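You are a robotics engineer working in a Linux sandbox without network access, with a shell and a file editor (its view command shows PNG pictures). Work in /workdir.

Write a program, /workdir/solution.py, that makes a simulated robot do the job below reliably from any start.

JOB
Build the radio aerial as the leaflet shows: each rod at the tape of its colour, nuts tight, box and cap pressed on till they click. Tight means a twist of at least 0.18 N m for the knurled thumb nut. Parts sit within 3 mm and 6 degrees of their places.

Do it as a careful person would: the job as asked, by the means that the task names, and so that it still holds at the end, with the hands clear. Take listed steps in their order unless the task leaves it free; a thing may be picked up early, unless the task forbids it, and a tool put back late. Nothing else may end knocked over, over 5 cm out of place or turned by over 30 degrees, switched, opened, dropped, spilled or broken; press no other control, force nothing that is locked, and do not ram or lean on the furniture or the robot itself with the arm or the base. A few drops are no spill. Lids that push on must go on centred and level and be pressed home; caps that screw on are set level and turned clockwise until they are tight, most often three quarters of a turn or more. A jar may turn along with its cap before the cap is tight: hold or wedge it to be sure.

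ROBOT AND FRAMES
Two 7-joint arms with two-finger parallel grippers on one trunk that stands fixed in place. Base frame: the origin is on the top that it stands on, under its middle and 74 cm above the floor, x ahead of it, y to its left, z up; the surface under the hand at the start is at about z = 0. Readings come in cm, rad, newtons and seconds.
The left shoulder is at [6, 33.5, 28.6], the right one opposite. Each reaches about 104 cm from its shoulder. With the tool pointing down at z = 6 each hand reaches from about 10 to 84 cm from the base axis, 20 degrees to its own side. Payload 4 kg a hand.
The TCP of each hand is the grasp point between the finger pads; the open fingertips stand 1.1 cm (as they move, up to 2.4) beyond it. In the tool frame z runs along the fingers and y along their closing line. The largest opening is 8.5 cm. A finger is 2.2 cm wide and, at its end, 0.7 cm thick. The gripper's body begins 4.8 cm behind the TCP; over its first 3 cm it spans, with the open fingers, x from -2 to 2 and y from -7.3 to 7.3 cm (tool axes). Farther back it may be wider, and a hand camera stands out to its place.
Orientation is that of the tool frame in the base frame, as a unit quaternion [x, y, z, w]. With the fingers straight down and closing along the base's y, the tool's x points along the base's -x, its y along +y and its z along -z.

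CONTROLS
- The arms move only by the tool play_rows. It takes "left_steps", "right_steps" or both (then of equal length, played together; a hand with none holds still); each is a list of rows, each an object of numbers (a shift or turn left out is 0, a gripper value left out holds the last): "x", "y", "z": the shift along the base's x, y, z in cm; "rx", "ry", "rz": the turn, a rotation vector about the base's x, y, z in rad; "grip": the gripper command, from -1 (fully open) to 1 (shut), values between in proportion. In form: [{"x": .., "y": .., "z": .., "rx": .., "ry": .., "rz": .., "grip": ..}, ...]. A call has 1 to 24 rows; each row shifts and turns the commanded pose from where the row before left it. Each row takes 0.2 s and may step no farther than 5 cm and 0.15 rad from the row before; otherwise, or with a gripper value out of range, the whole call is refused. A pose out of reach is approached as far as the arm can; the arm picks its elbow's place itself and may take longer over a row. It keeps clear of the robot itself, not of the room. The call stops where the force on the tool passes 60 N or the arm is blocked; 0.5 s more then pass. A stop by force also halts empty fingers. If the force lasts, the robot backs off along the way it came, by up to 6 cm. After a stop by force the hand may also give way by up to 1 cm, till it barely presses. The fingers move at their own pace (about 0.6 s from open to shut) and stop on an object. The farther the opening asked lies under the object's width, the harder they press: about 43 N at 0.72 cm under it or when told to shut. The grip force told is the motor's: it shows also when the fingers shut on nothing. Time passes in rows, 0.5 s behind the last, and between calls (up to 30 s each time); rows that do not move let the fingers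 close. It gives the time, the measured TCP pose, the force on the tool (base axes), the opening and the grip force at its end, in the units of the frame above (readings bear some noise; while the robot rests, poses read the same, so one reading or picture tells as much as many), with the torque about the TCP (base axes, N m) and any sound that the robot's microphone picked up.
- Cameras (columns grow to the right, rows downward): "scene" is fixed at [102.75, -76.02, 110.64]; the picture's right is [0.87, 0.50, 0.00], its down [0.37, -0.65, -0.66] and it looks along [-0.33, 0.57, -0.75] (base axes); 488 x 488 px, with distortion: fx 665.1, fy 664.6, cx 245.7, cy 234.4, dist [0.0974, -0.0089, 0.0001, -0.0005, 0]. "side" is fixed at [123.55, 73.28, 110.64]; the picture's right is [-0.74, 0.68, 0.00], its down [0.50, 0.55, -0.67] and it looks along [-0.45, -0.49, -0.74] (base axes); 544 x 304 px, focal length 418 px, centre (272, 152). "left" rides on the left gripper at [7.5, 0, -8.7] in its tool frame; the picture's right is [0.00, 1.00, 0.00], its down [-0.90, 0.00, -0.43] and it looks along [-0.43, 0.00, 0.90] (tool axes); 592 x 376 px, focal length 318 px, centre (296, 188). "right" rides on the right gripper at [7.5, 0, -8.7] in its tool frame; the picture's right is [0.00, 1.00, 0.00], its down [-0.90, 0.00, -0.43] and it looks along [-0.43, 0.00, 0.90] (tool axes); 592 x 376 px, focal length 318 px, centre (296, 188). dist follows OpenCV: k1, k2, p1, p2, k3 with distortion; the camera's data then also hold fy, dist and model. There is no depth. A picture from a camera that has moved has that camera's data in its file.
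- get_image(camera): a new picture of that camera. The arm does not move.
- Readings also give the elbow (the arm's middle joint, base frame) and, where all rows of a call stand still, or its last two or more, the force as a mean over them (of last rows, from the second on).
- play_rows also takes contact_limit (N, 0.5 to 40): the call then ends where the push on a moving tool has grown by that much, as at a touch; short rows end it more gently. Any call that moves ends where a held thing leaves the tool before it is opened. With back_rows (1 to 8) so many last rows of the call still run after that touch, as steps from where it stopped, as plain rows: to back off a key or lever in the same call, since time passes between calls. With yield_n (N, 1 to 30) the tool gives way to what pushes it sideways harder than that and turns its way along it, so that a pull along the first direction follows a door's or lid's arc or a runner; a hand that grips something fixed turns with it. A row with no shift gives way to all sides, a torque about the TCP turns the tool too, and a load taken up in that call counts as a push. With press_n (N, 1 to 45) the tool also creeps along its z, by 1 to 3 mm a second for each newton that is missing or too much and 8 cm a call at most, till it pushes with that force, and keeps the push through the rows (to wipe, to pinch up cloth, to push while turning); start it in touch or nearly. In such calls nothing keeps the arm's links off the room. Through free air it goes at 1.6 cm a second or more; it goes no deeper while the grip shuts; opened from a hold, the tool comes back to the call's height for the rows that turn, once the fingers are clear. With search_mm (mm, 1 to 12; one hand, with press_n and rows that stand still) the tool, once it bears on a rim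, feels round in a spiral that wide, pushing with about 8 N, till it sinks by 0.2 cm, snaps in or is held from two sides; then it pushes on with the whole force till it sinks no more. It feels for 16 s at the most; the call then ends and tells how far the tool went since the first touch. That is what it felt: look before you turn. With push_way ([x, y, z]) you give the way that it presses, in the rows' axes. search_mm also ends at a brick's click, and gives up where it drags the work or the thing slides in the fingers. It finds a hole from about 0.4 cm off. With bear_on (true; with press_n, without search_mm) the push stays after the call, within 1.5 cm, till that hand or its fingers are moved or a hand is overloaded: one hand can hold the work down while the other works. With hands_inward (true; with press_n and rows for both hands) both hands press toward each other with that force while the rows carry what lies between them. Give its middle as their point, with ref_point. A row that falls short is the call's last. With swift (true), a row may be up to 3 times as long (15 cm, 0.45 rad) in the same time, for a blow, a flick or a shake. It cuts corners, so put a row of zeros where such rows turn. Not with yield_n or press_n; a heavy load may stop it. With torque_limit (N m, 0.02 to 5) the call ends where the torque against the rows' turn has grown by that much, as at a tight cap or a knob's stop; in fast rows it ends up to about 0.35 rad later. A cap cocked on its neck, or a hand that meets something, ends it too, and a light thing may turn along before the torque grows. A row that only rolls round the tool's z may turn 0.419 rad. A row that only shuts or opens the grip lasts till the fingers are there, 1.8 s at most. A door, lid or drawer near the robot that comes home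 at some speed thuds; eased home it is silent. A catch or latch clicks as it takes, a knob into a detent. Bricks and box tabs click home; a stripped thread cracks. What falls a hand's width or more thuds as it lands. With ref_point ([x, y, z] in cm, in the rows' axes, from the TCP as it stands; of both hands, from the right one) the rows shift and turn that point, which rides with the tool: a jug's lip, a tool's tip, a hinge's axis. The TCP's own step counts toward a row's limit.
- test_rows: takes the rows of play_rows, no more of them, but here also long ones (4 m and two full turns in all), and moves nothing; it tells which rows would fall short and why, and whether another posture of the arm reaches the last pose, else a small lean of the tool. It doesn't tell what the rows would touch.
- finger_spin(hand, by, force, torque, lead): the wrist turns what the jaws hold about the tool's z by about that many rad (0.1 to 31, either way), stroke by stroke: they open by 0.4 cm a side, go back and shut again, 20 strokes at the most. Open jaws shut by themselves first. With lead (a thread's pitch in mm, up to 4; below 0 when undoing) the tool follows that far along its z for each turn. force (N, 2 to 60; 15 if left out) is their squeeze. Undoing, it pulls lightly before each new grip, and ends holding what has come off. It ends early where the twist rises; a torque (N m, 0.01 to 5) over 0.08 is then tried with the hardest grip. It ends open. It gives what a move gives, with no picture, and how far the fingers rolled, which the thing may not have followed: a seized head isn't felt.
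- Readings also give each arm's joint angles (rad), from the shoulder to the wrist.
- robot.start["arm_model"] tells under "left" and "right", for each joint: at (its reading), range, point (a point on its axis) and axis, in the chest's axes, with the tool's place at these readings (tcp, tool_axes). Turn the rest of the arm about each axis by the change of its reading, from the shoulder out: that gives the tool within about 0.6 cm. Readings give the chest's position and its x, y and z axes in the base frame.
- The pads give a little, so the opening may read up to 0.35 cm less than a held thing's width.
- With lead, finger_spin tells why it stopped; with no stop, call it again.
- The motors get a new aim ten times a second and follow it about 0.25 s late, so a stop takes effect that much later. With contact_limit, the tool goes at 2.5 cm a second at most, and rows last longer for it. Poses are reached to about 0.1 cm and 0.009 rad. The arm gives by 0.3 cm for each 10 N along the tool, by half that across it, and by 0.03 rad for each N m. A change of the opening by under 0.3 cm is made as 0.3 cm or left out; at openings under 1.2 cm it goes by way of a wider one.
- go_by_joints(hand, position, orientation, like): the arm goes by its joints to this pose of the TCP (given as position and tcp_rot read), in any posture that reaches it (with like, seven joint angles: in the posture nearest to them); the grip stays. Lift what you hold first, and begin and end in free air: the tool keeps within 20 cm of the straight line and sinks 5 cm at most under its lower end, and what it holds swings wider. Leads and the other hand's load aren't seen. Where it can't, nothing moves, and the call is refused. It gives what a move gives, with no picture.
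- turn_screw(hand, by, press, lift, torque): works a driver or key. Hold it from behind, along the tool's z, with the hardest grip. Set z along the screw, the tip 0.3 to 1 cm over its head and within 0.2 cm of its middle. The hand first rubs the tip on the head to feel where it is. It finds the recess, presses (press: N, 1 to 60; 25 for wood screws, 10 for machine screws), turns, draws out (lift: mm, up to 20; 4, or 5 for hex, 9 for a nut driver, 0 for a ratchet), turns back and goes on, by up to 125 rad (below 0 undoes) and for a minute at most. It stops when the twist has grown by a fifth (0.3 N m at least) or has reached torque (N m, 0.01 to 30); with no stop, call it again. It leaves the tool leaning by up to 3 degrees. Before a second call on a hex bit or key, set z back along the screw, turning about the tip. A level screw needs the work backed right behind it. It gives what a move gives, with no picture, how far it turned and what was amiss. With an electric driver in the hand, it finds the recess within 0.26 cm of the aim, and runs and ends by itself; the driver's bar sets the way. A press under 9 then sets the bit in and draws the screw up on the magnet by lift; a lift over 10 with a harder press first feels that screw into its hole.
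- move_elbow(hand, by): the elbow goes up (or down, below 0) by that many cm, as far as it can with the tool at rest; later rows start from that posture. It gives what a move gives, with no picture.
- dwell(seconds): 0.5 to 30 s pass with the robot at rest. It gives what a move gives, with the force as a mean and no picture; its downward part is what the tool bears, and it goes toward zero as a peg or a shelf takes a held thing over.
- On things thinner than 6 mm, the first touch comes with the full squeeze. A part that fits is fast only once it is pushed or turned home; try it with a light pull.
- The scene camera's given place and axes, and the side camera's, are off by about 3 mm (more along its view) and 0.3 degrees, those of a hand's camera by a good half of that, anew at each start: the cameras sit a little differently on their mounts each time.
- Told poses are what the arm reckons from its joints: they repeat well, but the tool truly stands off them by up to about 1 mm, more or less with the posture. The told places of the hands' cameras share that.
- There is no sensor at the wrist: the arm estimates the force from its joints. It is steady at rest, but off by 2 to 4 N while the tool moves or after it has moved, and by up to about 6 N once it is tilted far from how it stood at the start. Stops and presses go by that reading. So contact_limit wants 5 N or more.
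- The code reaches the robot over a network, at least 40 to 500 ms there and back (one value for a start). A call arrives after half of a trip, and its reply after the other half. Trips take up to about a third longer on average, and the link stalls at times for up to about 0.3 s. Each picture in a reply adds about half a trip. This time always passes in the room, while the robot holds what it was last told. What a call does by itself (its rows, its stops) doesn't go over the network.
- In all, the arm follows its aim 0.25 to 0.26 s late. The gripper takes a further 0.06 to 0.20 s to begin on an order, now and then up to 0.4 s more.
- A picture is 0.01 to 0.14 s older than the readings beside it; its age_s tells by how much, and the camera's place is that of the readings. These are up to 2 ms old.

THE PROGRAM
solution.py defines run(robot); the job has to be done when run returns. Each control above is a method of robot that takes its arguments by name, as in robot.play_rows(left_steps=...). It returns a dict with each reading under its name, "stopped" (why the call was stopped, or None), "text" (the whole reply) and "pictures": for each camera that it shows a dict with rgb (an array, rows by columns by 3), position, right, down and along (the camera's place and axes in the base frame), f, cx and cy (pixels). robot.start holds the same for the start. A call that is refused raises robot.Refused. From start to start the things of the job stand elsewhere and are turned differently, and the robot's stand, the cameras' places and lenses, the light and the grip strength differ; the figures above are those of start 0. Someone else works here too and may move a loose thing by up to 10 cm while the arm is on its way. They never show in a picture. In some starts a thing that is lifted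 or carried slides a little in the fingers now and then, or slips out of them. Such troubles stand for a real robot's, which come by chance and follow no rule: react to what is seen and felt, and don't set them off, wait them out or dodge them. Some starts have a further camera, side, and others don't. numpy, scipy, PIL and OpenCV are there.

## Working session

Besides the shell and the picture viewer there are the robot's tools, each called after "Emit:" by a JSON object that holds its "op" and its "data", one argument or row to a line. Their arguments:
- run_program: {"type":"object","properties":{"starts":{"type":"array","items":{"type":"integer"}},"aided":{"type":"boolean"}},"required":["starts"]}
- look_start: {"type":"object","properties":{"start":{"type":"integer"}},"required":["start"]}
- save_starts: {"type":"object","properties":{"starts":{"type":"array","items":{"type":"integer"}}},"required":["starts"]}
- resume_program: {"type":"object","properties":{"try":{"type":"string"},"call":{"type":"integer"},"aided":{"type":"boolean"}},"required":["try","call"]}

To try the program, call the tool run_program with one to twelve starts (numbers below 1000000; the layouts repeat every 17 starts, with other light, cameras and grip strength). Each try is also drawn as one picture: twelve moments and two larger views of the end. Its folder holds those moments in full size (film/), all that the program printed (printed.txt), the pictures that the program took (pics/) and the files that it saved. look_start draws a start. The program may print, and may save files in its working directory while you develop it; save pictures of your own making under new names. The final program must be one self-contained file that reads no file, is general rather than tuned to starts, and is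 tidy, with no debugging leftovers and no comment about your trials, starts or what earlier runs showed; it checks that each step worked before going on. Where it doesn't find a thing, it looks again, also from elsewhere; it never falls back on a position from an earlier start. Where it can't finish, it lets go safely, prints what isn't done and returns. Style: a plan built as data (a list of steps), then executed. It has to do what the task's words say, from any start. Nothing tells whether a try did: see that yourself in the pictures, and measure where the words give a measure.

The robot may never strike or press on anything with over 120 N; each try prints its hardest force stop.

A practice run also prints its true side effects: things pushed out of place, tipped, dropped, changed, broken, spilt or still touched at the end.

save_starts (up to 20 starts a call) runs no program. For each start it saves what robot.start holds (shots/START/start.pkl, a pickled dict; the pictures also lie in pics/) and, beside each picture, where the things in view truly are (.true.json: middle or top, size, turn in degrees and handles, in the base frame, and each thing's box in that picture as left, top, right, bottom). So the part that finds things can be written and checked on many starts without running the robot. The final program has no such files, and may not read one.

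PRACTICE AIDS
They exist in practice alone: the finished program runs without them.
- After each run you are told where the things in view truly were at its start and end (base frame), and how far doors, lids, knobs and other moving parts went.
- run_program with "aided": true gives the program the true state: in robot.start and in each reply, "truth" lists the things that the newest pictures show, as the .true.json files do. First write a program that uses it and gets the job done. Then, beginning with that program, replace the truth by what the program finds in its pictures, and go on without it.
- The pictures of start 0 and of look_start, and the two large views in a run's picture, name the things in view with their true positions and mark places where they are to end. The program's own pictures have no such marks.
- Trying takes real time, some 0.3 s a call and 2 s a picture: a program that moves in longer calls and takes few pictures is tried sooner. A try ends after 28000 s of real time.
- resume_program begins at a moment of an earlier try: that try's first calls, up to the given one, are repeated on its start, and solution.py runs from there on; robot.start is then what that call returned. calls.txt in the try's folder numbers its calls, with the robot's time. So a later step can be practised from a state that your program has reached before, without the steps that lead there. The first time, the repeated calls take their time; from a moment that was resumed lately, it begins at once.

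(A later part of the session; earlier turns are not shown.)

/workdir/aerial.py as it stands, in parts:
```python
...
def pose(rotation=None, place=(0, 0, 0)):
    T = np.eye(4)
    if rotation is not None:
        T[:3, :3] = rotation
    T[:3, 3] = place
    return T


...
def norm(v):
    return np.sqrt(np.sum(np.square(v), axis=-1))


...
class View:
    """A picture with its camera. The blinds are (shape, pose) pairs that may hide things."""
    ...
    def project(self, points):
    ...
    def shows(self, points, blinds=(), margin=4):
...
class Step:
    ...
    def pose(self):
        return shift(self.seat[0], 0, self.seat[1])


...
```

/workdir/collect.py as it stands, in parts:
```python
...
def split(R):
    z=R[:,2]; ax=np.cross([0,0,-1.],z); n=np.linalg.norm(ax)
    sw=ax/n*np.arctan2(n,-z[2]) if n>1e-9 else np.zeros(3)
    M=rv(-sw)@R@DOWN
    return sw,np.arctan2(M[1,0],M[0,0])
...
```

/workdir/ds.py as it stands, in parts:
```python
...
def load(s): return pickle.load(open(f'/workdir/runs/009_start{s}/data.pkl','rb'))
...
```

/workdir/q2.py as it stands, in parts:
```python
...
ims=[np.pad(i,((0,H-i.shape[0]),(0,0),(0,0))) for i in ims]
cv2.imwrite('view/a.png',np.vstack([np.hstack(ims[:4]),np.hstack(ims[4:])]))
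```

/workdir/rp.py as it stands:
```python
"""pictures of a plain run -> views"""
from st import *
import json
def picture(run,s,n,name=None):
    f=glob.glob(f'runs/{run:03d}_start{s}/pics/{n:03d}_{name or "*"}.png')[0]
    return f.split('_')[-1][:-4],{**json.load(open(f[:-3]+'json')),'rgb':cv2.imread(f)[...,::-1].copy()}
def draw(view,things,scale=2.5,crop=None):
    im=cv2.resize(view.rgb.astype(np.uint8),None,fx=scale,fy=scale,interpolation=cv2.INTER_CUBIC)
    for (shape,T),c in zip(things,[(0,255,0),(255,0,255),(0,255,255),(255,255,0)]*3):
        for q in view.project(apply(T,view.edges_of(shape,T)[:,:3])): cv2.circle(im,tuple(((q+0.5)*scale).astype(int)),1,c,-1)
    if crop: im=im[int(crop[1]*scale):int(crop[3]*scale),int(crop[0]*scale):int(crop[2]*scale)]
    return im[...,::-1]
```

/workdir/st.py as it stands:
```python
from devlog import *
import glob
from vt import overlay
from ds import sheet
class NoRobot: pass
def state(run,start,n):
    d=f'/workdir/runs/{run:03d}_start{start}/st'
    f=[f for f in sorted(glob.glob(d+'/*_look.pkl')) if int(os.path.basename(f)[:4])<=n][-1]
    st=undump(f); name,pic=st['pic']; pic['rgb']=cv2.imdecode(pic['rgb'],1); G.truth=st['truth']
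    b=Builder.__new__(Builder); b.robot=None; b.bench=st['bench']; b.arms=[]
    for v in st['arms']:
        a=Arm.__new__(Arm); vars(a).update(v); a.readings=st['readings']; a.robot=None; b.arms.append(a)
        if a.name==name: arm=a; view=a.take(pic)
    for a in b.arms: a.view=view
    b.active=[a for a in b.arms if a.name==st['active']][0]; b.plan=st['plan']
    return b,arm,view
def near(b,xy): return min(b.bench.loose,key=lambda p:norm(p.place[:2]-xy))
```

Emit:
{"op": "run_program", "data": {
  "starts": [81,82,83,84,86,92,93,97]
}}

```text
start 81: the program ran to its end; ended at 3147 s after 1717 calls; force stops 0; side effects: none; picture: runs/037_start81/film.png
truly, at the start (base frame, cm): rod saddle middle [71.9, -19.1, 2.0], turned 158.0 degrees; red-tipped rod middle [58.0, 43.0, 2.6], turned 90.0 degrees; rod saddle middle [73.8, 3.3, 2.0], turned 143.0 degrees; yellow-tipped rod middle [58.0, 33.4, 2.6], turned 90.0 degrees; rod saddle middle [68.0, 1.2, 2.0], turned 6.0 degrees; green-tipped rod middle [58.0, 47.8, 2.6], turned 90.0 degrees; rod saddle middle [45.8, -8.7, 2.0], turned -89.0 degrees; blue-tipped rod middle [58.0, 38.2, 2.6], turned 90.0 degrees; knurled thumb nut middle [68.5, -25.5, 1.6], turned 90.0 degrees; knurled thumb nut middle [62.0, -26.9, 1.6], turned 173.0 degrees; knurled thumb nut middle [56.1, -22.0, 1.6], turned 70.0 degrees; knurled thumb nut middle [26.3, -23.7, 0.7], turned -16.0 degrees; feed box middle [53.0, -31.5, 3.4], turned 90.0 degrees; weather cap middle [63.0, -31.5, 1.9], turned 90.0 degrees; aerial leaflet middle [27.7, 12.4, 13.3], turned 96.0 degrees; aerial boom middle [58.0, 8.0, 5.3], turned 90.0 degrees
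truly, at the end (base frame, cm): rod saddle middle [57.9, -9.0, 4.8], turned 89.0 degrees; red-tipped rod middle [58.0, -9.1, 5.8], turned 89.0 degrees; rod saddle middle [58.0, 24.8, 4.8], turned 90.0 degrees; yellow-tipped rod middle [58.0, 0.8, 5.8], turned 90.0 degrees; rod saddle middle [58.0, 12.8, 4.8], turned 90.0 degrees; green-tipped rod middle [58.0, 12.8, 5.8], turned 90.0 degrees; rod saddle middle [57.9, 0.8, 4.8], turned -90.0 degrees; blue-tipped rod middle [58.0, 24.8, 5.8], turned 90.0 degrees; knurled thumb nut middle [58.0, 0.9, 7.0], turned 58.0 degrees; knurled thumb nut middle [58.0, -9.1, 7.0], turned 151.0 degrees; knurled thumb nut middle [58.0, 12.9, 7.0], turned 57.0 degrees; knurled thumb nut middle [26.3, -23.7, 0.7], turned -16.0 degrees; feed box middle [53.0, -31.5, 3.4], turned 90.0 degrees; weather cap middle [63.0, -31.5, 1.9], turned 90.0 degrees; jar of marmalade middle [9.0, 55.0, 17.0], turned -10.0 degrees
Green rod: the rod slipped out of the fingers.
Thumb nut on the blue rod: the nut is not where it was.
Thumb nut on the blue rod: the nut is not where it was.
Thumb nut on the blue rod: the fingers did not close on the nut as they should.
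Thumb nut on the blue rod: the nut is not where it was.
Thumb nut on the blue rod: the nut is not where it was.
Thumb nut on the blue rod: the nut is not where it was.
Thumb nut on the blue rod: the nut is not where it was.
Thumb nut on the blue rod: the nut is not where it was.
Thumb nut on the blue rod: the nut is not where it was.
Thumb nut on the blue rod: the nut is not where it was.
Thumb nut on the blue rod: the nut is not where it was.
Thumb nut on the blue rod: the nut is not where it was.
Thumb nut on the blue rod: the nut is not where it was.
Thumb nut on the blue rod: the nut is not where it was.
Thumb nut on the blue rod: the nut is not where it was.
Thumb nut on the blue rod: the nut is not where it was.
Not done (the nut is not where it was): thumb nut on the blue rod, feed box, weather cap.

start 82: the program ran to its end; ended at 1555 s after 412 calls; force stops 0; side effects: none; picture: runs/037_start82/film.png
truly, at the start (base frame, cm): rod saddle middle [59.6, -6.8, 2.0], turned -77.0 degrees; red-tipped rod middle [58.0, 53.0, 2.6], turned 90.0 degrees; rod saddle middle [58.5, -22.2, 2.0], turned -169.0 degrees; yellow-tipped rod middle [58.0, 43.4, 2.6], turned 90.0 degrees; rod saddle middle [62.7, -1.7, 2.0], turned 121.0 degrees; green-tipped rod middle [58.0, 57.8, 2.6], turned 90.0 degrees; rod saddle middle [43.2, -20.3, 2.0], turned 23.0 degrees; blue-tipped rod middle [58.0, 48.2, 2.6], turned 90.0 degrees; knurled thumb nut middle [73.3, -18.8, 1.6], turned 35.0 degrees; knurled thumb nut middle [59.3, -14.8, 1.6], turned 41.0 degrees; knurled thumb nut middle [54.5, -15.5, 1.6], turned 90.0 degrees; knurled thumb nut middle [46.4, -2.9, 1.6], turned 120.0 degrees; feed box middle [53.0, -21.5, 3.4], turned 90.0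 degrees; weather cap middle [64.9, -24.6, 1.9], turned 56.0 degrees; aerial boom middle [58.0, 18.0, 5.3], turned 90.0 degrees; aerial leaflet middle [29.1, 24.1, 13.3], turned 88.0 degrees
truly, at the end (base frame, cm): rod saddle middle [58.1, 34.9, 4.8], turned -90.0 degrees; red-tipped rod middle [58.0, 1.0, 5.8], turned 89.0 degrees; rod saddle middle [58.1, 10.9, 4.8], turned -90.0 degrees; yellow-tipped rod middle [58.1, 10.9, 5.8], turned 90.0 degrees; rod saddle middle [58.0, 1.0, 4.8], turned 90.0 degrees; green-tipped rod middle [58.1, 22.9, 5.8], turned 91.0 degrees; rod saddle middle [58.1, 22.9, 4.8], turned 90.0 degrees; blue-tipped rod middle [58.1, 34.9, 5.8], turned 89.0 degrees; knurled thumb nut middle [58.1, 1.0, 7.0], turned 22.0 degrees; knurled thumb nut middle [58.1, 23.0, 7.0], turned 29.0 degrees; knurled thumb nut middle [58.1, 11.0, 7.0], turned 80.0 degrees; knurled thumb nut middle [58.1, 35.0, 7.0], turned 111.0 degrees; feed box middle [58.1, 17.0, 6.2], turned 90.0 degrees; weather cap middle [58.1, 17.0, 8.3], turned 52.0 degrees; aerial leaflet middle [29.1, 24.1, 13.3], turned 88.0 degrees; jar of marmalade middle [9.0, 65.0, 17.0], turned -10.0 degrees
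The aerial is built.

start 83: the program ran to its end; ended at 1477 s after 443 calls; force stops 0; side effects: none; picture: runs/037_start83/film.png
truly, at the start (base frame, cm): rod saddle middle [74.8, -15.9, 1.6], turned 100.0 degrees; red-tipped rod middle [58.0, 43.0, 2.6], turned 90.0 degrees; rod saddle middle [68.3, 2.9, 2.0], turned -126.0 degrees; yellow-tipped rod middle [58.0, 33.4, 2.6], turned 90.0 degrees; rod saddle middle [75.1, -0.1, 1.6], turned 49.0 degrees; green-tipped rod middle [58.0, 47.8, 2.6], turned 90.0 degrees; rod saddle middle [31.8, -16.1, 1.1], turned -166.0 degrees; blue-tipped rod middle [58.0, 38.2, 2.6], turned 90.0 degrees; knurled thumb nut middle [70.3, -28.5, 1.6], turned 137.0 degrees; knurled thumb nut middle [58.4, -15.3, 1.6], turned 123.0 degrees; knurled thumb nut middle [54.5, -25.5, 1.6], turned 90.0 degrees; knurled thumb nut middle [45.2, -27.8, 1.6], turned -127.0 degrees; feed box middle [53.0, -31.5, 3.4], turned 90.0 degrees; weather cap middle [58.3, -33.4, 1.9], turned -61.0 degrees; aerial leaflet middle [27.3, 11.7, 13.3], turned 92.0 degrees; aerial boom middle [58.0, 8.0, 5.3], turned 90.0 degrees
truly, at the end (base frame, cm): rod saddle middle [58.0, 1.0, 4.8], turned 90.0 degrees; red-tipped rod middle [58.1, -8.9, 5.8], turned 89.0 degrees; rod saddle middle [58.1, 25.0, 4.8], turned -90.0 degrees; yellow-tipped rod middle [58.0, 1.0, 5.8], turned 90.0 degrees; rod saddle middle [58.1, 13.1, 4.8], turned 90.0 degrees; green-tipped rod middle [58.1, 13.0, 5.8], turned 89.0 degrees; rod saddle middle [58.0, -8.9, 4.8], turned -90.0 degrees; blue-tipped rod middle [58.1, 25.0, 5.8], turned 90.0 degrees; knurled thumb nut middle [58.1, 1.0, 7.0], turned 120.0 degrees; knurled thumb nut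 middle [58.0, -9.0, 7.0], turned 105.0 degrees; knurled thumb nut middle [58.1, 25.0, 7.0], turned 66.0 degrees; knurled thumb nut middle [58.1, 13.0, 7.0], turned -151.0 degrees; feed box middle [58.1, 7.0, 6.2], turned 90.0 degrees; weather cap middle [58.1, 7.0, 8.3], turned -71.0 degrees; jar of marmalade middle [9.0, 55.0, 17.0], turned -10.0 degrees
The aerial is built.

start 84: the program ran to its end; ended at 1393 s after 422 calls; force stops 0; side effects: none; picture: runs/037_start84/film.png
truly, at the start (base frame, cm): rod saddle middle [69.5, 2.8, 2.0], turned -70.0 degrees; red-tipped rod middle [58.0, 43.0, 2.6], turned 90.0 degrees; rod saddle middle [71.4, -13.3, 2.0], turned 77.0 degrees; yellow-tipped rod middle [58.0, 33.4, 2.6], turned 90.0 degrees; rod saddle middle [72.5, -32.9, 2.0], turned 99.0 degrees; green-tipped rod middle [58.0, 47.8, 2.6], turned 90.0 degrees; rod saddle middle [44.6, -19.9, 2.0], turned 178.0 degrees; blue-tipped rod middle [58.0, 38.2, 2.6], turned 90.0 degrees; knurled thumb nut middle [65.5, -22.9, 1.6], turned 76.0 degrees; knurled thumb nut middle [63.1, -14.6, 1.6], turned -23.0 degrees; knurled thumb nut middle [54.5, -25.5, 1.6], turned 90.0 degrees; knurled thumb nut middle [28.5, -14.8, 0.7], turned -66.0 degrees; feed box middle [53.0, -31.5, 3.4], turned 90.0 degrees; weather cap middle [61.3, -31.0, 1.9], turned 69.0 degrees; aerial leaflet middle [28.8, 15.0, 13.3], turned 88.0 degrees; aerial boom middle [58.0, 8.0, 5.3], turned 90.0 degrees
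truly, at the end (base frame, cm): rod saddle middle [58.0, 25.0, 4.8], turned -90.0 degrees; red-tipped rod middle [58.1, -8.9, 5.8], turned 90.0 degrees; rod saddle middle [58.0, 13.0, 4.8], turned 90.0 degrees; yellow-tipped rod middle [58.1, 1.1, 5.8], turned 91.0 degrees; rod saddle middle [58.0, -8.9, 4.8], turned 90.0 degrees; green-tipped rod middle [58.0, 13.0, 5.8], turned 90.0 degrees; rod saddle middle [58.1, 1.1, 4.8], turned 90.0 degrees; blue-tipped rod middle [58.1, 25.0, 5.8], turned 90.0 degrees; knurled thumb nut middle [58.0, 1.0, 7.0], turned 47.0 degrees; knurled thumb nut middle [58.0, 25.0, 7.0], turned -96.0 degrees; knurled thumb nut middle [58.0, -9.0, 7.0], turned 73.0 degrees; knurled thumb nut middle [58.0, 13.0, 7.0], turned -90.0 degrees; feed box middle [58.0, 7.0, 6.2], turned 90.0 degrees; weather cap middle [58.0, 7.0, 8.3], turned 77.0 degrees; jar of marmalade middle [9.0, 55.0, 17.0], turned -10.0 degrees
The aerial is built.

start 86: the program ran to its end; ended at 1628 s after 496 calls; force stops 0; side effects: none; picture: runs/037_start86/film.png
truly, at the start (base frame, cm): rod saddle middle [39.8, -29.5, 2.0], turned 28.0 degrees; red-tipped rod middle [78.5, 17.7, 2.6], turned 45.0 degrees; rod saddle middle [40.9, -11.5, 2.0], turned 174.0 degrees; yellow-tipped rod middle [71.7, 10.9, 2.6], turned 45.0 degrees; rod saddle middle [35.0, -43.6, 2.0], turned 26.0 degrees; green-tipped rod middle [81.9, 21.1, 2.6], turned 45.0 degrees; rod saddle middle [21.4, -15.8, 1.6], turned 16.0 degrees; blue-tipped rod middle [75.1, 14.3, 2.6], turned 45.0 degrees; knurled thumb nut middle [44.8, -26.9, 1.6], turned -4.0 degrees; knurled thumb nut middle [33.4, -35.7, 1.6], turned 161.0 degrees; knurled thumb nut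 middle [33.7, -27.6, 1.6], turned -15.0 degrees; knurled thumb nut middle [18.7, -20.4, 1.6], turned 160.0 degrees; feed box middle [24.2, -36.1, 2.7], turned -147.0 degrees; weather cap middle [29.3, -38.5, 1.9], turned 45.0 degrees; aerial boom middle [53.7, -7.1, 5.3], turned 45.0 degrees; aerial leaflet middle [35.7, 15.9, 13.3], turned 46.0 degrees
truly, at the end (base frame, cm): rod saddle middle [48.9, -12.0, 4.8], turned 45.0 degrees; red-tipped rod middle [41.8, -19.0, 5.8], turned 45.0 degrees; rod saddle middle [57.4, -3.6, 4.8], turned -135.0 degrees; yellow-tipped rod middle [48.9, -11.9, 5.8], turned 45.0 degrees; rod saddle middle [41.9, -19.0, 4.8], turned 45.0 degrees; green-tipped rod middle [57.3, -3.6, 5.8], turned 45.0 degrees; rod saddle middle [65.8, 4.9, 4.8], turned 45.0 degrees; blue-tipped rod middle [65.8, 4.9, 5.8], turned 45.0 degrees; knurled thumb nut middle [65.9, 5.0, 7.0], turned -19.0 degrees; knurled thumb nut middle [41.8, -19.1, 7.0], turned 124.0 degrees; knurled thumb nut middle [48.9, -12.0, 7.0], turned -16.0 degrees; knurled thumb nut middle [57.4, -3.5, 7.0], turned 150.0 degrees; feed box middle [53.1, -7.8, 6.2], turned 45.0 degrees; weather cap middle [53.1, -7.8, 8.3], turned 37.0 degrees; jar of marmalade middle [52.3, 60.8, 17.0], turned -55.0 degrees; jar of rosella jam middle [45.3, 67.9, 17.0], turned -55.0 degrees
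Saddle at the yellow tape: the saddle slipped out of the fingers.
Saddle at the blue tape: the saddle is not where it was.
Thumb nut on the yellow rod: the nut slipped out of the fingers.
The aerial is built.

start 92: the program ran to its end; ended at 1432 s after 446 calls; force stops 0; side effects: none; picture: runs/037_start92/film.png
truly, at the start (base frame, cm): rod saddle middle [49.2, -31.5, 2.0], turned 130.0 degrees; red-tipped rod middle [78.5, 17.7, 2.6], turned 45.0 degrees; rod saddle middle [40.4, -12.4, 2.0], turned 3.0 degrees; yellow-tipped rod middle [71.7, 10.9, 2.6], turned 45.0 degrees; rod saddle middle [54.9, -22.0, 2.0], turned -54.0 degrees; green-tipped rod middle [81.9, 21.1, 2.6], turned 45.0 degrees; rod saddle middle [9.1, -7.5, 1.1], turned -123.0 degrees; blue-tipped rod middle [75.1, 14.3, 2.6], turned 45.0 degrees; knurled thumb nut middle [39.8, -38.1, 1.6], turned 13.0 degrees; knurled thumb nut middle [41.2, -26.3, 1.6], turned 68.0 degrees; knurled thumb nut middle [34.2, -23.8, 1.6], turned 152.0 degrees; knurled thumb nut middle [34.9, -16.8, 1.6], turned -45.0 degrees; feed box middle [29.7, -33.8, 2.7], turned 167.0 degrees; weather cap middle [33.6, -41.6, 1.9], turned -98.0 degrees; aerial leaflet middle [30.8, 14.1, 13.3], turned 35.0 degrees; aerial boom middle [53.7, -7.1, 5.3], turned 45.0 degrees
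truly, at the end (base frame, cm): rod saddle middle [57.4, -3.4, 4.8], turned 44.0 degrees; red-tipped rod middle [41.8, -18.9, 5.8], turned 45.0 degrees; rod saddle middle [41.8, -18.9, 4.8], turned 45.0 degrees; yellow-tipped rod middle [48.9, -12.0, 5.8], turned 44.0 degrees; rod saddle middle [65.8, 5.0, 4.8], turned -135.0 degrees; green-tipped rod middle [57.4, -3.5, 5.8], turned 44.0 degrees; rod saddle middle [48.8, -11.9, 4.8], turned 44.0 degrees; blue-tipped rod middle [65.8, 5.0, 5.8], turned 44.0 degrees; knurled thumb nut middle [41.8, -19.0, 7.0], turned -19.0 degrees; knurled thumb nut middle [57.3, -3.4, 7.0], turned 38.0 degrees; knurled thumb nut middle [48.9, -11.9, 7.0], turned 146.0 degrees; knurled thumb nut middle [65.8, 5.0, 7.0], turned -47.0 degrees; feed box middle [53.1, -7.7, 6.2], turned -135.0 degrees; weather cap middle [53.1, -7.7, 8.3], turned -92.0 degrees; jar of marmalade middle [52.3, 60.8, 17.0], turned -55.0 degrees; jar of rosella jam middle [45.3, 67.9, 17.0], turned -55.0 degrees
Weather cap: the cap slipped out of the fingers.
The aerial is built.

start 93: the program ran to its end; ended at 1471 s after 448 calls; force stops 0; side effects: none; picture: runs/037_start93/film.png
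truly, at the start (base frame, cm): rod saddle middle [53.4, -0.7, 2.0], turned 95.0 degrees; red-tipped rod middle [58.0, 53.0, 2.6], turned 90.0 degrees; rod saddle middle [73.5, -8.8, 2.0], turned -49.0 degrees; yellow-tipped rod middle [58.0, 43.4, 2.6], turned 90.0 degrees; rod saddle middle [64.3, 1.0, 2.0], turned -77.0 degrees; green-tipped rod middle [58.0, 57.8, 2.6], turned 90.0 degrees; rod saddle middle [51.3, 4.6, 2.0], turned -160.0 degrees; blue-tipped rod middle [58.0, 48.2, 2.6], turned 90.0 degrees; knurled thumb nut middle [69.8, -16.6, 1.6], turned -62.0 degrees; knurled thumb nut middle [61.5, -15.5, 1.6], turned 90.0 degrees; knurled thumb nut middle [54.5, -15.5, 1.6], turned 90.0 degrees; knurled thumb nut middle [44.7, -16.4, 1.6], turned 121.0 degrees; feed box middle [52.5, -24.3, 2.7], turned 2.0 degrees; weather cap middle [65.2, -21.2, 1.9], turned 111.0 degrees; aerial leaflet middle [28.7, 21.5, 13.3], turned 95.0 degrees; aerial boom middle [58.0, 18.0, 5.3], turned 90.0 degrees
truly, at the end (base frame, cm): rod saddle middle [58.0, 1.1, 4.8], turned 89.0 degrees; red-tipped rod middle [58.1, 1.1, 5.8], turned 89.0 degrees; rod saddle middle [58.0, 22.9, 4.8], turned 90.0 degrees; yellow-tipped rod middle [58.1, 10.9, 5.8], turned 90.0 degrees; rod saddle middle [58.0, 10.9, 4.8], turned -89.0 degrees; green-tipped rod middle [58.0, 22.9, 5.8], turned 90.0 degrees; rod saddle middle [58.0, 34.9, 4.8], turned -90.0 degrees; blue-tipped rod middle [58.0, 35.0, 5.8], turned 90.0 degrees; knurled thumb nut middle [58.0, 1.0, 7.0], turned -91.0 degrees; knurled thumb nut middle [58.0, 23.0, 7.0], turned 79.0 degrees; knurled thumb nut middle [58.0, 35.0, 7.0], turned 79.0 degrees; knurled thumb nut middle [58.0, 11.0, 7.0], turned 105.0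 degrees; feed box middle [58.0, 17.0, 6.2], turned 90.0 degrees; weather cap middle [58.0, 17.0, 8.3], turned 112.0 degrees; jar of marmalade middle [9.0, 65.0, 17.0], turned -10.0 degrees; aerial leaflet middle [28.7, 21.5, 13.3], turned 95.0 degrees
The aerial is built.

start 97: the program ran to its end; ended at 1477 s after 450 calls; force stops 0; side effects: none; picture: runs/037_start97/film.png
truly, at the start (base frame, cm): rod saddle middle [68.8, 0.0, 2.0], turned 50.0 degrees; red-tipped rod middle [53.0, 48.0, 2.6], turned 90.0 degrees; rod saddle middle [50.9, -18.6, 2.0], turned 64.0 degrees; yellow-tipped rod middle [53.0, 38.4, 2.6], turned 90.0 degrees; rod saddle middle [58.2, -2.2, 2.0], turned 161.0 degrees; green-tipped rod middle [53.0, 52.8, 2.6], turned 90.0 degrees; rod saddle middle [22.0, -9.8, 1.1], turned -92.0 degrees; blue-tipped rod middle [53.0, 43.2, 2.6], turned 90.0 degrees; knurled thumb nut middle [68.1, -21.6, 1.6], turned -14.0 degrees; knurled thumb nut middle [55.9, -22.0, 1.6], turned -86.0 degrees; knurled thumb nut middle [51.5, -13.4, 1.6], turned -123.0 degrees; knurled thumb nut middle [43.6, -11.6, 1.6], turned 178.0 degrees; feed box middle [45.5, -30.8, 2.5], turned -160.0 degrees; weather cap middle [56.1, -32.6, 1.2], turned 179.0 degrees; aerial leaflet middle [23.7, 23.1, 13.3], turned 89.0 degrees; aerial boom middle [53.0, 13.0, 5.3], turned 90.0 degrees
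truly, at the end (base frame, cm): rod saddle middle [53.0, 30.0, 4.8], turned 90.0 degrees; red-tipped rod middle [53.0, -3.9, 5.8], turned 90.0 degrees; rod saddle middle [53.0, 6.1, 4.8], turned 90.0 degrees; yellow-tipped rod middle [53.0, 6.1, 5.8], turned 90.0 degrees; rod saddle middle [53.0, -3.9, 4.8], turned 90.0 degrees; green-tipped rod middle [53.1, 18.0, 5.8], turned 90.0 degrees; rod saddle middle [53.1, 18.1, 4.8], turned -90.0 degrees; blue-tipped rod middle [53.0, 30.0, 5.8], turned 90.0 degrees; knurled thumb nut middle [53.1, 6.1, 7.0], turned -27.0 degrees; knurled thumb nut middle [53.1, -3.9, 7.0], turned -104.0 degrees; knurled thumb nut middle [53.1, 18.1, 7.0], turned -152.0 degrees; knurled thumb nut middle [53.1, 30.1, 7.0], turned 154.0 degrees; feed box middle [53.1, 12.1, 6.2], turned -90.0 degrees; weather cap middle [53.1, 12.1, 8.3], turned -170.0 degrees
Saddle at the yellow tape: the saddle is not where it was.
The aerial is built.
```

```bash
cd /workdir; cmp solution.py aerial.py && echo same; head -3 runs/037_start81/calls.txt | cut -c1-250; ls runs/037_start81/pics | wc -l; awk 'NR>=330 && NR<=400' runs/037_start81/calls.txt | cut -c1-130; ls runs/037_start81/pics | grep png | sed -n '85,130p' | tr '\n' ' '
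```

```text
same
1 14.1 s play_rows
2 18.0 s play_rows
3 21.5 s play_rows
1012
330 901.8 s play_rows
331 903.3 s play_rows
332 903.5 s get_image
333 905.2 s play_rows
334 908.3 s play_rows
335 909.8 s play_rows
336 911.3 s play_rows
337 917.3 s play_rows
338 918.5 s play_rows
339 918.7 s get_image
340 920.6 s play_rows
341 921.7 s play_rows
342 922.8 s play_rows
343 925.3 s play_rows
344 926.8 s play_rows
345 928.1 s play_rows
346 929.6 s play_rows
347 931.1 s play_rows
348 931.3 s test_rows
349 932.8 s play_rows
350 933.0 s get_image
351 936.0 s play_rows
352 937.3 s play_rows
353 938.2 s play_rows
354 999.8 s finger_spin
355 1071.6 s finger_spin
356 1122.4 s finger_spin
357 1123.9 s play_rows
358 1124.1 s test_rows
359 1125.4 s play_rows
360 1125.6 s get_image
361 1127.1 s test_rows
362 1129.4 s play_rows
363 1130.9 s play_rows
364 1131.2 s get_image
365 1131.7 s test_rows
366 1134.8 s play_rows
367 1135.0 s get_image
368 1135.6 s test_rows
369 1139.1 s play_rows
370 1139.3 s get_image
371 1139.9 s test_rows
372 1142.3 s play_rows
373 1142.5 s get_image
374 1143.0 s test_rows
375 1147.0 s play_rows
376 1147.2 s get_image
377 1152.0 s play_rows
378 1152.2 s test_rows
379 1154.1 s play_rows
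380 1155.6 s play_rows
381 1155.8 s get_image
382 1156.4 s test_rows
383 1159.5 s play_rows
384 1159.7 s get_image
385 1160.8 s test_rows
386 1164.0 s play_rows
387 1164.2 s get_image
388 1165.1 s test_rows
389 1169.2 s play_rows
390 1169.4 s get_image
391 1170.7 s test_rows
392 1175.3 s play_rows
393 1175.5 s get_image
394 1176.6 s test_rows
395 1180.8 s play_rows
396 1181.0 s get_image
397 1181.5 s test_rows
398 1183.7 s play_rows
399 1183.9 s get_image
400 1185.9 s test_rows
1183_left.png 1186_left.png 1190_left.png 1193_left.png 1196_left.png 1199_left.png 1202_left.png 1205_left.png 1208_left.png 1211_left.png 1214_left.png 1217_left.png 1220_left.png 1223_left.png 1226_left.png 1229_left.png 1232_left.png 1235_left.png 1238_left.png 1241_left.png 1244_left.png 1247_left.png 124_left.png 1250_left.png 1253_left.png 1257_left.png 1261_left.png 1264_left.png 1267_left.png 1270_left.png 1273_left.png 1277_left.png 1280_left.png 1283_left.png 1286_left.png 1289_left.png 128_left.png 1292_left.png 1295_left.png 1298_left.png 1301_left.png 1305_left.png 1308_left.png 1311_left.png 1314_left.png 1317_left.png 
```

```bash
cd /workdir; cat src/45_parts.py
```

```text
# ---------------------------------------------------------------- finding the parts

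def ground(boom, points, inset=0.0):
    """The height of what lies under these points: the board or the table."""
    return boom[2, 3] + BOARD_TOP * (np.abs(apply(inverse(boom), points)[..., :2]) < BOARD_HALF - inset).all(-1)


def set_down(kind, T, boom):
    """The pose raised or lowered till the part touches the ground. The board's very rim isn't known well enough to count."""
    points = apply(T, kind.shape.points)
    return shift(z=np.max(ground(boom, points, 0.45) - points[:, 2])) @ T


def grounded(kind, T, boom, eye):
    """The pose moved along the line of sight till the part touches the ground."""
    sight = T[:3, 3] - eye
    return at(T, T[:3, 3] + sight * (set_down(kind, T, boom)[2, 3] - T[2, 3]) / min(sight[2], -1))


def board_edge(boom, place):
    """How far a place lies outside the board (below 0: inside), and the way out over the nearest edge."""
    local = apply(inverse(boom), place)[:2]
    outside = np.abs(local) - BOARD_HALF
    axis = int(np.argmax(outside))
    return outside[axis], boom[:3, axis] * np.sign(local[axis])


def blur(image, sigma):
    small = max(1, int(sigma / 3))
    size = image.shape[1::-1]
    image = cv2.resize(image.astype(np.float32), None, fx=1 / small, fy=1 / small, interpolation=cv2.INTER_AREA)
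    return cv2.resize(cv2.GaussianBlur(image, (0, 0), sigma / small), size, interpolation=cv2.INTER_LINEAR)


def hull(mask):
    filled = np.zeros(mask.shape, np.uint8)
    if mask.any():
        cv2.fillConvexPoly(filled, cv2.convexHull(cv2.findNonZero(mask)), 1)
    return filled > 0


class Colours:
    """How much each pixel stands out from the board or the table as dark, grey, gold or orange."""

    def __init__(self, view, boom, known):
        columns, rows = ((np.arange(n) - c) / f for n, c, f in zip(view.size, view.centre, view.focal))
        camera = inverse(boom) @ view.pose
        rays = (grid(columns, rows, 1) @ camera[:3, :3].T).astype(np.float32)
        reach = (0.5 - camera[2, 3]) / np.minimum(rays[..., 2], -1e-3)
        x, y = (camera[i, 3] + reach * rays[..., i] for i in (0, 1))
        outside = np.maximum(np.abs(x) - BOARD_HALF[0], np.abs(y) - BOARD_HALF[1])
        self.free = ~view.cover(known + view.blinds, 2)
        self.open = self.free & (y > -BOARD_HALF[1] - 4) & (reach < 80) & (outside < np.where(x > 12, 8, 28))
        self.scale = view.focal[0] / (camera[2, 3] + 2)
        light = np.log(cv2.GaussianBlur(view.rgb, (0, 0), 0.8) + 12)
        warmth = light[..., 0] - light[..., 2]
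        hue = (light[..., 1] - light[..., 2]) / np.maximum(warmth, 0.1)
        dark, grey, warm = np.ones((3,) + x.shape, np.float32)
        table = (outside > 0.8) & ((light @ (-0.5, 1, -0.5) > 0.01) | (light.min(-1) > 5.5))
        top, floor = outside < 0, 0
        for zone, mine, dim in ((outside < -0.6, outside < 0.8, 0.05), (table, outside > -0.6, 0.45)):
            change = light - self.background(light, zone & self.open)
            brighter, warmer, pinker = change.mean(-1), change[..., 0] - change[..., 2], blur(change @ (0.5, -1, 0.5), 1.2)
            plain = zone & self.open & (norm(change) < 0.25) & (light.mean(-1) > floor)
            floor = np.median(light[plain][::7].mean(-1)) if plain.any() else 0
            top |= plain
            darker = ramp(brighter, -dim, -dim - 0.2) * (0.2 + 0.8 * ramp(pinker, 0.01, 0.03))     # a shadow keeps its hue
            paler = ramp(pinker, 0.02, 0.07) * ramp(brighter, -0.7, -0.45) if zone is table else ramp(brighter + warmer, 0.1, 0.35)
            for found, value in ((dark, darker), (grey, paler), (warm, ramp(warmth, 0.35, 0.6) * ramp(warmer, 0.15, 0.45))):
                found[mine] = np.minimum(found, value)[mine]
        self.open &= hull(cv2.morphologyEx(top.astype(np.uint8), cv2.MORPH_OPEN, disc(7)))
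        dark, grey = dark * (1 - warm), grey * ramp(warmth, 0.8, 0.6)
        self.maps = {"dark": np.maximum(dark, 0.7 * grey), "grey": np.maximum(grey, 0.5 * dark),     # both shine or lie in shade
                     "gold": warm * ramp(hue, 0.55, 0.7), "orange": warm * ramp(hue, 0.8, 0.6)}

    def background(self, light, zone):
        if zone.sum() < 200:
            return light
        back = np.median(light[zone][::7], axis=0)
        for sigma, tolerance in ((8, 0.9), (4, 0.45), (2.5, 0.3)):
            change = light - back
            weight = zone * np.exp(-(np.square(norm(change)) + np.square(change @ (2.5, -5, 2.5))) / tolerance ** 2)
            back = ((blur(light * weight[..., None], sigma * self.scale) + 0.01 * back)
                    / (blur(weight, sigma * self.scale)[..., None] + 0.01))
        return back

    def spots(self, kind, taken):
        """Pixels where a patch of this kind's colour and size stands by itself, the clearest first."""
        patch, size = self.maps[kind.colour] * self.open * ~taken, np.mean(kind.size) * self.scale
        score = blur(patch, 0.25 * size) - 1.1 * blur(patch, 0.9 * size)
        rows, columns = np.nonzero((score > 0.25) & (score >= cv2.dilate(score, np.ones((int(size),) * 2))))
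        return sorted(zip(score[rows, columns], zip(columns, rows)), reverse=True)

    def fill(self, kind, mask):
        """How much of a part's patch has its colour."""
        inside = mask & self.open
        return float(self.maps[kind.colour][inside].sum() / max(inside.sum(), 0.5 * mask.sum(), 1))


def rests(kind):
    """The ways that a part can lie flat, upright first."""
    yaws = np.arange(0, 2 * np.pi, np.pi / 10)
    if kind.round:
        return [np.eye(4), turn(np.pi * X)] + [turn(a * Z) @ turn(np.pi / 2 * X) for a in yaws]
    level = [turn(a * Z) @ T for T in (np.eye(4), turn(np.pi * X))[:1 if kind is BOX else 2] for a in yaws[:10]]
    tilts = (np.pi / 2, 2.2) if kind is BOX else (np.pi / 2,)       # the box may also lean on its socket
    return level + [turn(a * Z) @ turn(b * axis) for axis in (X, Y) for b in tilts for a in yaws]


def flattened(kind, T):
    """The nearest way of lying flat."""
    up = T[2, :3]
    if kind.round and abs(up[2]) < 0.7:
        face = up * (1, 1, 0)
    else:
        axis = 2 if kind.round else np.argmax(np.abs(up))
        face = np.eye(3)[axis] * np.sign(up[axis])
    return at(turn(swing(T[:3, :3] @ face, Z)) @ T, T[:3, 3])


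def merit(found):
    return found.length * (found.share - CHANCE) * found.odds


def rank(found):
    """Of two poses that fit about equally well, the upright one is the likelier."""
    return merit(found) * (1.15 if tilt(found.pose) < 0.7 else 1 if tilt(found.pose) < 2.4 else 0.85)


def face_odds(kind, T, view, blinds):
    """How well the face that a round part shows suits its pose: its top is smooth, its underside has a ring on it."""
    facing = apply(inverse(T), view.eye)[2] / norm(view.eye - T[:3, 3])
    radii, angles = np.meshgrid(np.arange(0.5, 0.96, 0.05), np.arange(24) * np.pi / 12)
    heights = np.full_like(radii, kind.shape.bounds[int(facing > 0)][2])
    spokes = apply(T, np.stack([radii * np.cos(angles), radii * np.sin(angles), heights], -1))
    spokes = spokes[view.shows(spokes.reshape(-1, 3), blinds).reshape(radii.shape).all(1)]
    if view.scale(T[:3, 3]) < 10 or abs(facing) < 0.45 or len(spokes) < 8:
        return 1.0
    light = np.log(view.colours(view.project(spokes)).mean(-1) + 12)
    ringed = ramp(np.median(np.ptp(light - np.linspace(light[:, 0], light[:, -1], light.shape[1]).T, axis=1)), 0.13, 0.23)
    return 1 - 0.45 * (ringed if facing > 0 else 1 - ringed)


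def fit_part(kind, T, view, boom, blinds, reaches=(3, 3, 2, 2)):
    """A loose part's pose; it is taken to lie flat on the ground unless the picture clearly speaks against it."""
    found = fit(kind.shape, T, [view], (1, 1, 0.2, 0.12, 0.12, 0.3), blinds, reaches, axes=np.eye(4))
    level = flattened(kind, found.pose)
    flat = fit(kind.shape, grounded(kind, level, boom, view.eye), [view], (1, 1, 0.02, 0.003, 0.003, 0.3),
               blinds, (3, 2, 2), axes=np.eye(4))
    on_edge = -0.6 < board_edge(boom, found.pose[:3, 3])[0] < kind.shape.radius
    lean, dropped = norm(rotvec(level @ inverse(found.pose))), grounded(kind, found.pose, boom, view.eye)
    near_ground = abs(dropped[2, 3] - found.pose[2, 3]) < 0.7
    if merit(flat) > merit(found) * (0.6 if lean < 0.1 and near_ground else 0.97 if on_edge else 0.85):
        found = flat
    elif near_ground:
        found.pose = dropped
    else:
        found.odds = 0.6
    if kind.round:
        found.odds *= face_odds(kind, found.pose, view, blinds)
    return found


def around(T, far, angle):
    """Poses close by, from which a fit may find a better match."""
    return ([shift(*(side * far * way)) @ T for way in (X, Y) for side in (-1, 1)]
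            + [at(turn(side * angle * way) @ T, T[:3, 3]) for way in (X, Y, Z) for side in (-1, 1)])


def search_part(kind, view, pixel, boom, blinds, leaning=False):
    """Tries the ways that a part can lie near this pixel, and gives the one that fits best."""
    middle = view.at_height(pixel, boom[2, 3] + 2)
    scale = view.scale(middle)
    slack = 1 if scale < 10 else 2
    span = np.arange(-6, 7) * max(1.5, 0.075 * kind.shape.radius * scale)
    offsets = grid(span, span)[..., :2].reshape(-1, 1, 2)
    outside, way_out = board_edge(boom, middle)
    leans = [np.eye(4)]
    if leaning:
        leans += [turn(0.45 * np.array([np.cos(a), np.sin(a), 0])) for a in np.arange(6) * np.pi / 3]
    elif -1.5 < outside < kind.shape.radius + 0.5:
        leans += [turn(0.38 * np.cross(Z, way_out))]
    guesses = []
    for lean, rest in itertools.product(leans, rests(kind)):
        T = set_down(kind, at(lean @ rest, middle), boom)
        T = at(T, view.at_height(pixel, T[2, 3]))
        uv, normal, length = view.trace(kind.shape.outline(apply(inverse(T), view.eye)), T)
        score = view.support(uv + offsets, normal, counted_once(uv, normal, length), slack)
        guesses.append((score.max(), at(T, view.at_height(pixel + offsets[score.argmax(), 0], T[2, 3]))))
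    guesses.sort(key=lambda guess: -guess[0])
    upright = [T for _, T in guesses if tilt(T) < 0.7][:4]
    others = [T for _, T in guesses if tilt(T) >= 0.7][:5]
    fits = [fit_part(kind, T, view, boom, blinds) for T in upright + others]
    if scale > 10:
        for start in sorted(fits, key=rank)[-2:]:
            fits += [fit_part(kind, T, view, boom, blinds) for T in around(start.pose, 0.3, 0.15)]
    return max(fits, key=rank)


def level_along(direction, place):
    """A rod's pose without any roll."""
    along = direction / norm(direction)
    across = np.cross(along, Z) / norm(np.cross(along, Z))
    return pose(np.column_stack([across, along, np.cross(across, along)]), place)


def tips(kind, T):
    return apply(T, [(0, end * kind.size[1] / 2, 0) for end in (-1, 1)])


def in_notch(T, boom):
    """A rod's pose sunk into the rack's notch that it lies along, or None if there is none."""
    local = inverse(boom) @ T
    if abs(local[1, 1]) > 0.997 and np.abs(local[0, 3] - NOTCHES).min() < 0.5 and norm(local[1:3, 3] - (0, NOTCH_HEIGHT)) < 1.2:
        return at(turn(swing(T[:3, 1], T[:3, 1] * (1, 1, 0))) @ T, (*T[:2, 3], NOTCH_HEIGHT))
    return None


def fit_rod(kind, T, view, boom, blinds, loose=1.0):
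    """A rod's pose near a guess. Its height shows only with both tips in view, and its roll only at the block."""
    spread = loose * np.array((0.5, 0.5, 0.3, 0.02, 0.2, 0.03))
    racked = in_notch(T, boom)
    if racked is not None or not view.shows(tips(kind, T)).all():
        T, spread[2:4] = T if racked is None else racked, (0.003, 0.0005)
    fits = [fit(kind.shape, T @ turn(roll * Y), [view], spread, blinds, axes=level_along(T[:3, 1], T[:3, 3]))
            for roll in (0, -0.3, 0.3, -0.7, 0.7, -1.1, 1.1, np.pi / 2)]
    found = max(fits, key=merit)
    return found if found.pose[2, 2] > 0 else Fit(found.pose @ turn(np.pi * Y), found.share, found.length)


def tube_between(view, a, b, hidden):
    """Whether a bright, colourless streak runs from one pixel to the other."""
    across = (b - a)[::-1] * (1, -1) / norm(b - a) * view.scale(view.at_height((a + b) / 2, 2.5))
    shares = np.concatenate([np.linspace(0.1, 0.38, 10), np.linspace(0.62, 0.9, 10)])[:, None, None]
    uv = a + shares * (b - a) + np.array([-0.95, -0.3, -0.15, 0, 0.15, 0.3, 0.95])[:, None] * across
    rgb, shown = view.colours(uv) + 12, sample(hidden.astype(np.uint8), uv)[:, 3] == 0
    streak = (rgb[:, 1:-1].mean(-1).max(1) > 1.15 * rgb[:, [0, -1]].mean((1, 2))) & (norm(tint(rgb[:, 1:-1].mean(1))) < 0.2)
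    return streak[shown].sum() > 0.65 * max(shown.sum(), 12)


def search_rod(kind, view, hidden, boom, blinds):
    """Looks for the rod's two coloured tips, first for vivid and then for paler ones, and fits it between them."""
    tints = tint(cv2.GaussianBlur(view.rgb, (0, 0), 1))
    likeness = tints @ (TINTS[kind.colour] / norm(TINTS[kind.colour]))
    fits = []
    for least in (0.33, 0.23, 0.16):
        patch = (likeness > least) & (likeness > 0.85 * norm(tints)) & ~hidden
        _, _, stats, centres = cv2.connectedComponentsWithStats(patch.astype(np.uint8))
        patches = [centre for centre, area in zip(centres[1:], stats[1:, cv2.CC_STAT_AREA])
                   if 0.8 < area / view.scale(view.at_height(centre, 2.5)) ** 2 < 7]
        for pair in itertools.combinations(patches, 2):
            apart = norm(view.at_height(pair[0], 0) - view.at_height(pair[1], 0))
            height = view.eye[2] * (1 - (kind.size[1] - 3.1) / apart)
            if -0.5 < height < 9 and tube_between(view, *pair, hidden):
                for slope in (0, -2, 2, -4, 4):
                    a, b = (view.at_height(tip, max(height + end * slope, 0.5)) for tip, end in zip(pair, (-1, 1)))
                    fits.append(fit_rod(kind, level_along(b - a, (a + b) / 2), view, boom, blinds, 2))
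                    if fits[-1].share > 0.7:
                        return fits[-1]
    return max(fits, key=merit, default=None)
```

```bash
cd /workdir; cat > q6.py <<'E'
from rp import *
import re
fs=sorted(glob.glob('runs/037_start81/pics/*.png'),key=lambda f:int(os.path.basename(f).split('_')[0]))
P=np.array([26.3,-23.7,0.7]); out=[]
for f in fs:
    n=int(os.path.basename(f).split('_')[0]); name=f.split('_')[-1][:-4]
    if name not in('left','right'): continue
    pic={**json.load(open(f[:-3]+'json')),'rgb':cv2.imread(f)[...,::-1].copy()}
    v=View(pic); uv=v.project(P)
    if v.shows(P[None],margin=15)[0] and (P-v.eye)@v.pose[:3,2]>5: out.append((n,name,round(norm(v.eye-P)),uv.round(),f))
print(len(out)); print([(n,name[0],d) for n,name,d,_,_ in out][:120])
ims=[]
for n,name,d,uv,f in out[:48]:
    im=cv2.imread(f); r=int(4*318/d); c=cv2.getRectSubPix(im,(2*r,2*r),tuple(map(float,uv))); c=cv2.resize(c,(180,180),interpolation=cv2.INTER_CUBIC)
    cv2.putText(c,f'{n}{name[0]} {d}',(2,14),0,0.5,(255,0,255),1); ims.append(c)
while len(ims)%8: ims.append(0*ims[0])
cv2.imwrite('view/a.png',np.vstack([np.hstack(ims[i:i+8]) for i in range(0,len(ims),8)]))
E
python3 q6.py
```

```text
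118
[(14, 'l', 67), (21, 'l', 42), (57, 'r', 37), (239, 'l', 74), (416, 'r', 63), (419, 'r', 55), (422, 'r', 45), (433, 'l', 65), (436, 'l', 51), (439, 'l', 39), (465, 'l', 59), (471, 'l', 36), (505, 'l', 67), (511, 'l', 42), (523, 'l', 65), (526, 'l', 51), (529, 'l', 38), (562, 'l', 59), (568, 'l', 36), (592, 'l', 67), (598, 'l', 42), (611, 'l', 65), (614, 'l', 51), (617, 'l', 38), (648, 'l', 59), (654, 'l', 36), (704, 'r', 63), (707, 'r', 55), (710, 'r', 45), (724, 'l', 65), (727, 'l', 51), (730, 'l', 38), (762, 'l', 59), (768, 'l', 36), (792, 'l', 67), (798, 'l', 42), (811, 'l', 65), (814, 'l', 51), (817, 'l', 38), (848, 'l', 59), (854, 'l', 36), (886, 'l', 42), (893, 'l', 58), (899, 'l', 65), (902, 'l', 51), (905, 'l', 38), (936, 'l', 59), (943, 'l', 36), (961, 'l', 58), (967, 'l', 67), (973, 'l', 42), (985, 'l', 65), (988, 'l', 51), (991, 'l', 39), (1023, 'l', 59), (1029, 'l', 36), (1057, 'l', 54), (1060, 'l', 42), (1066, 'l', 65), (1072, 'l', 65), (1075, 'l', 51), (1078, 'l', 38), (1110, 'l', 59), (1116, 'l', 36), (1134, 'l', 64), (1140, 'l', 67), (1146, 'l', 42), (1152, 'l', 58), (1158, 'l', 65), (1161, 'l', 51), (1164, 'l', 38), (1196, 'l', 59), (1202, 'l', 36), (1226, 'l', 67), (1232, 'l', 42), (1244, 'l', 65), (1247, 'l', 51), (1250, 'l', 38), (1283, 'l', 59), (1289, 'l', 36), (1320, 'l', 42), (1327, 'l', 58), (1333, 'l', 65), (1336, 'l', 51), (1339, 'l', 38), (1371, 'l', 59), (1377, 'l', 36), (1406, 'l', 67), (1412, 'l', 42), (1418, 'l', 58), (1425, 'l', 65), (1428, 'l', 51), (1431, 'l', 38), (1462, 'l', 59), (1468, 'l', 36), (1501, 'l', 67), (1507, 'l', 42), (1519, 'l', 65), (1523, 'l', 51), (1526, 'l', 38), (1557, 'l', 59), (1563, 'l', 36), (1590, 'l', 64), (1596, 'l', 67), (1602, 'l', 42), (1608, 'l', 58), (1614, 'l', 65), (1617, 'l', 51), (1620, 'l', 38),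 (1652, 'l', 59), (1658, 'l', 36), (1682, 'l', 67), (1688, 'l', 42), (1700, 'l', 65), (1703, 'l', 51), (1706, 'l', 38), (1738, 'l', 59), (1744, 'l', 36)]
```

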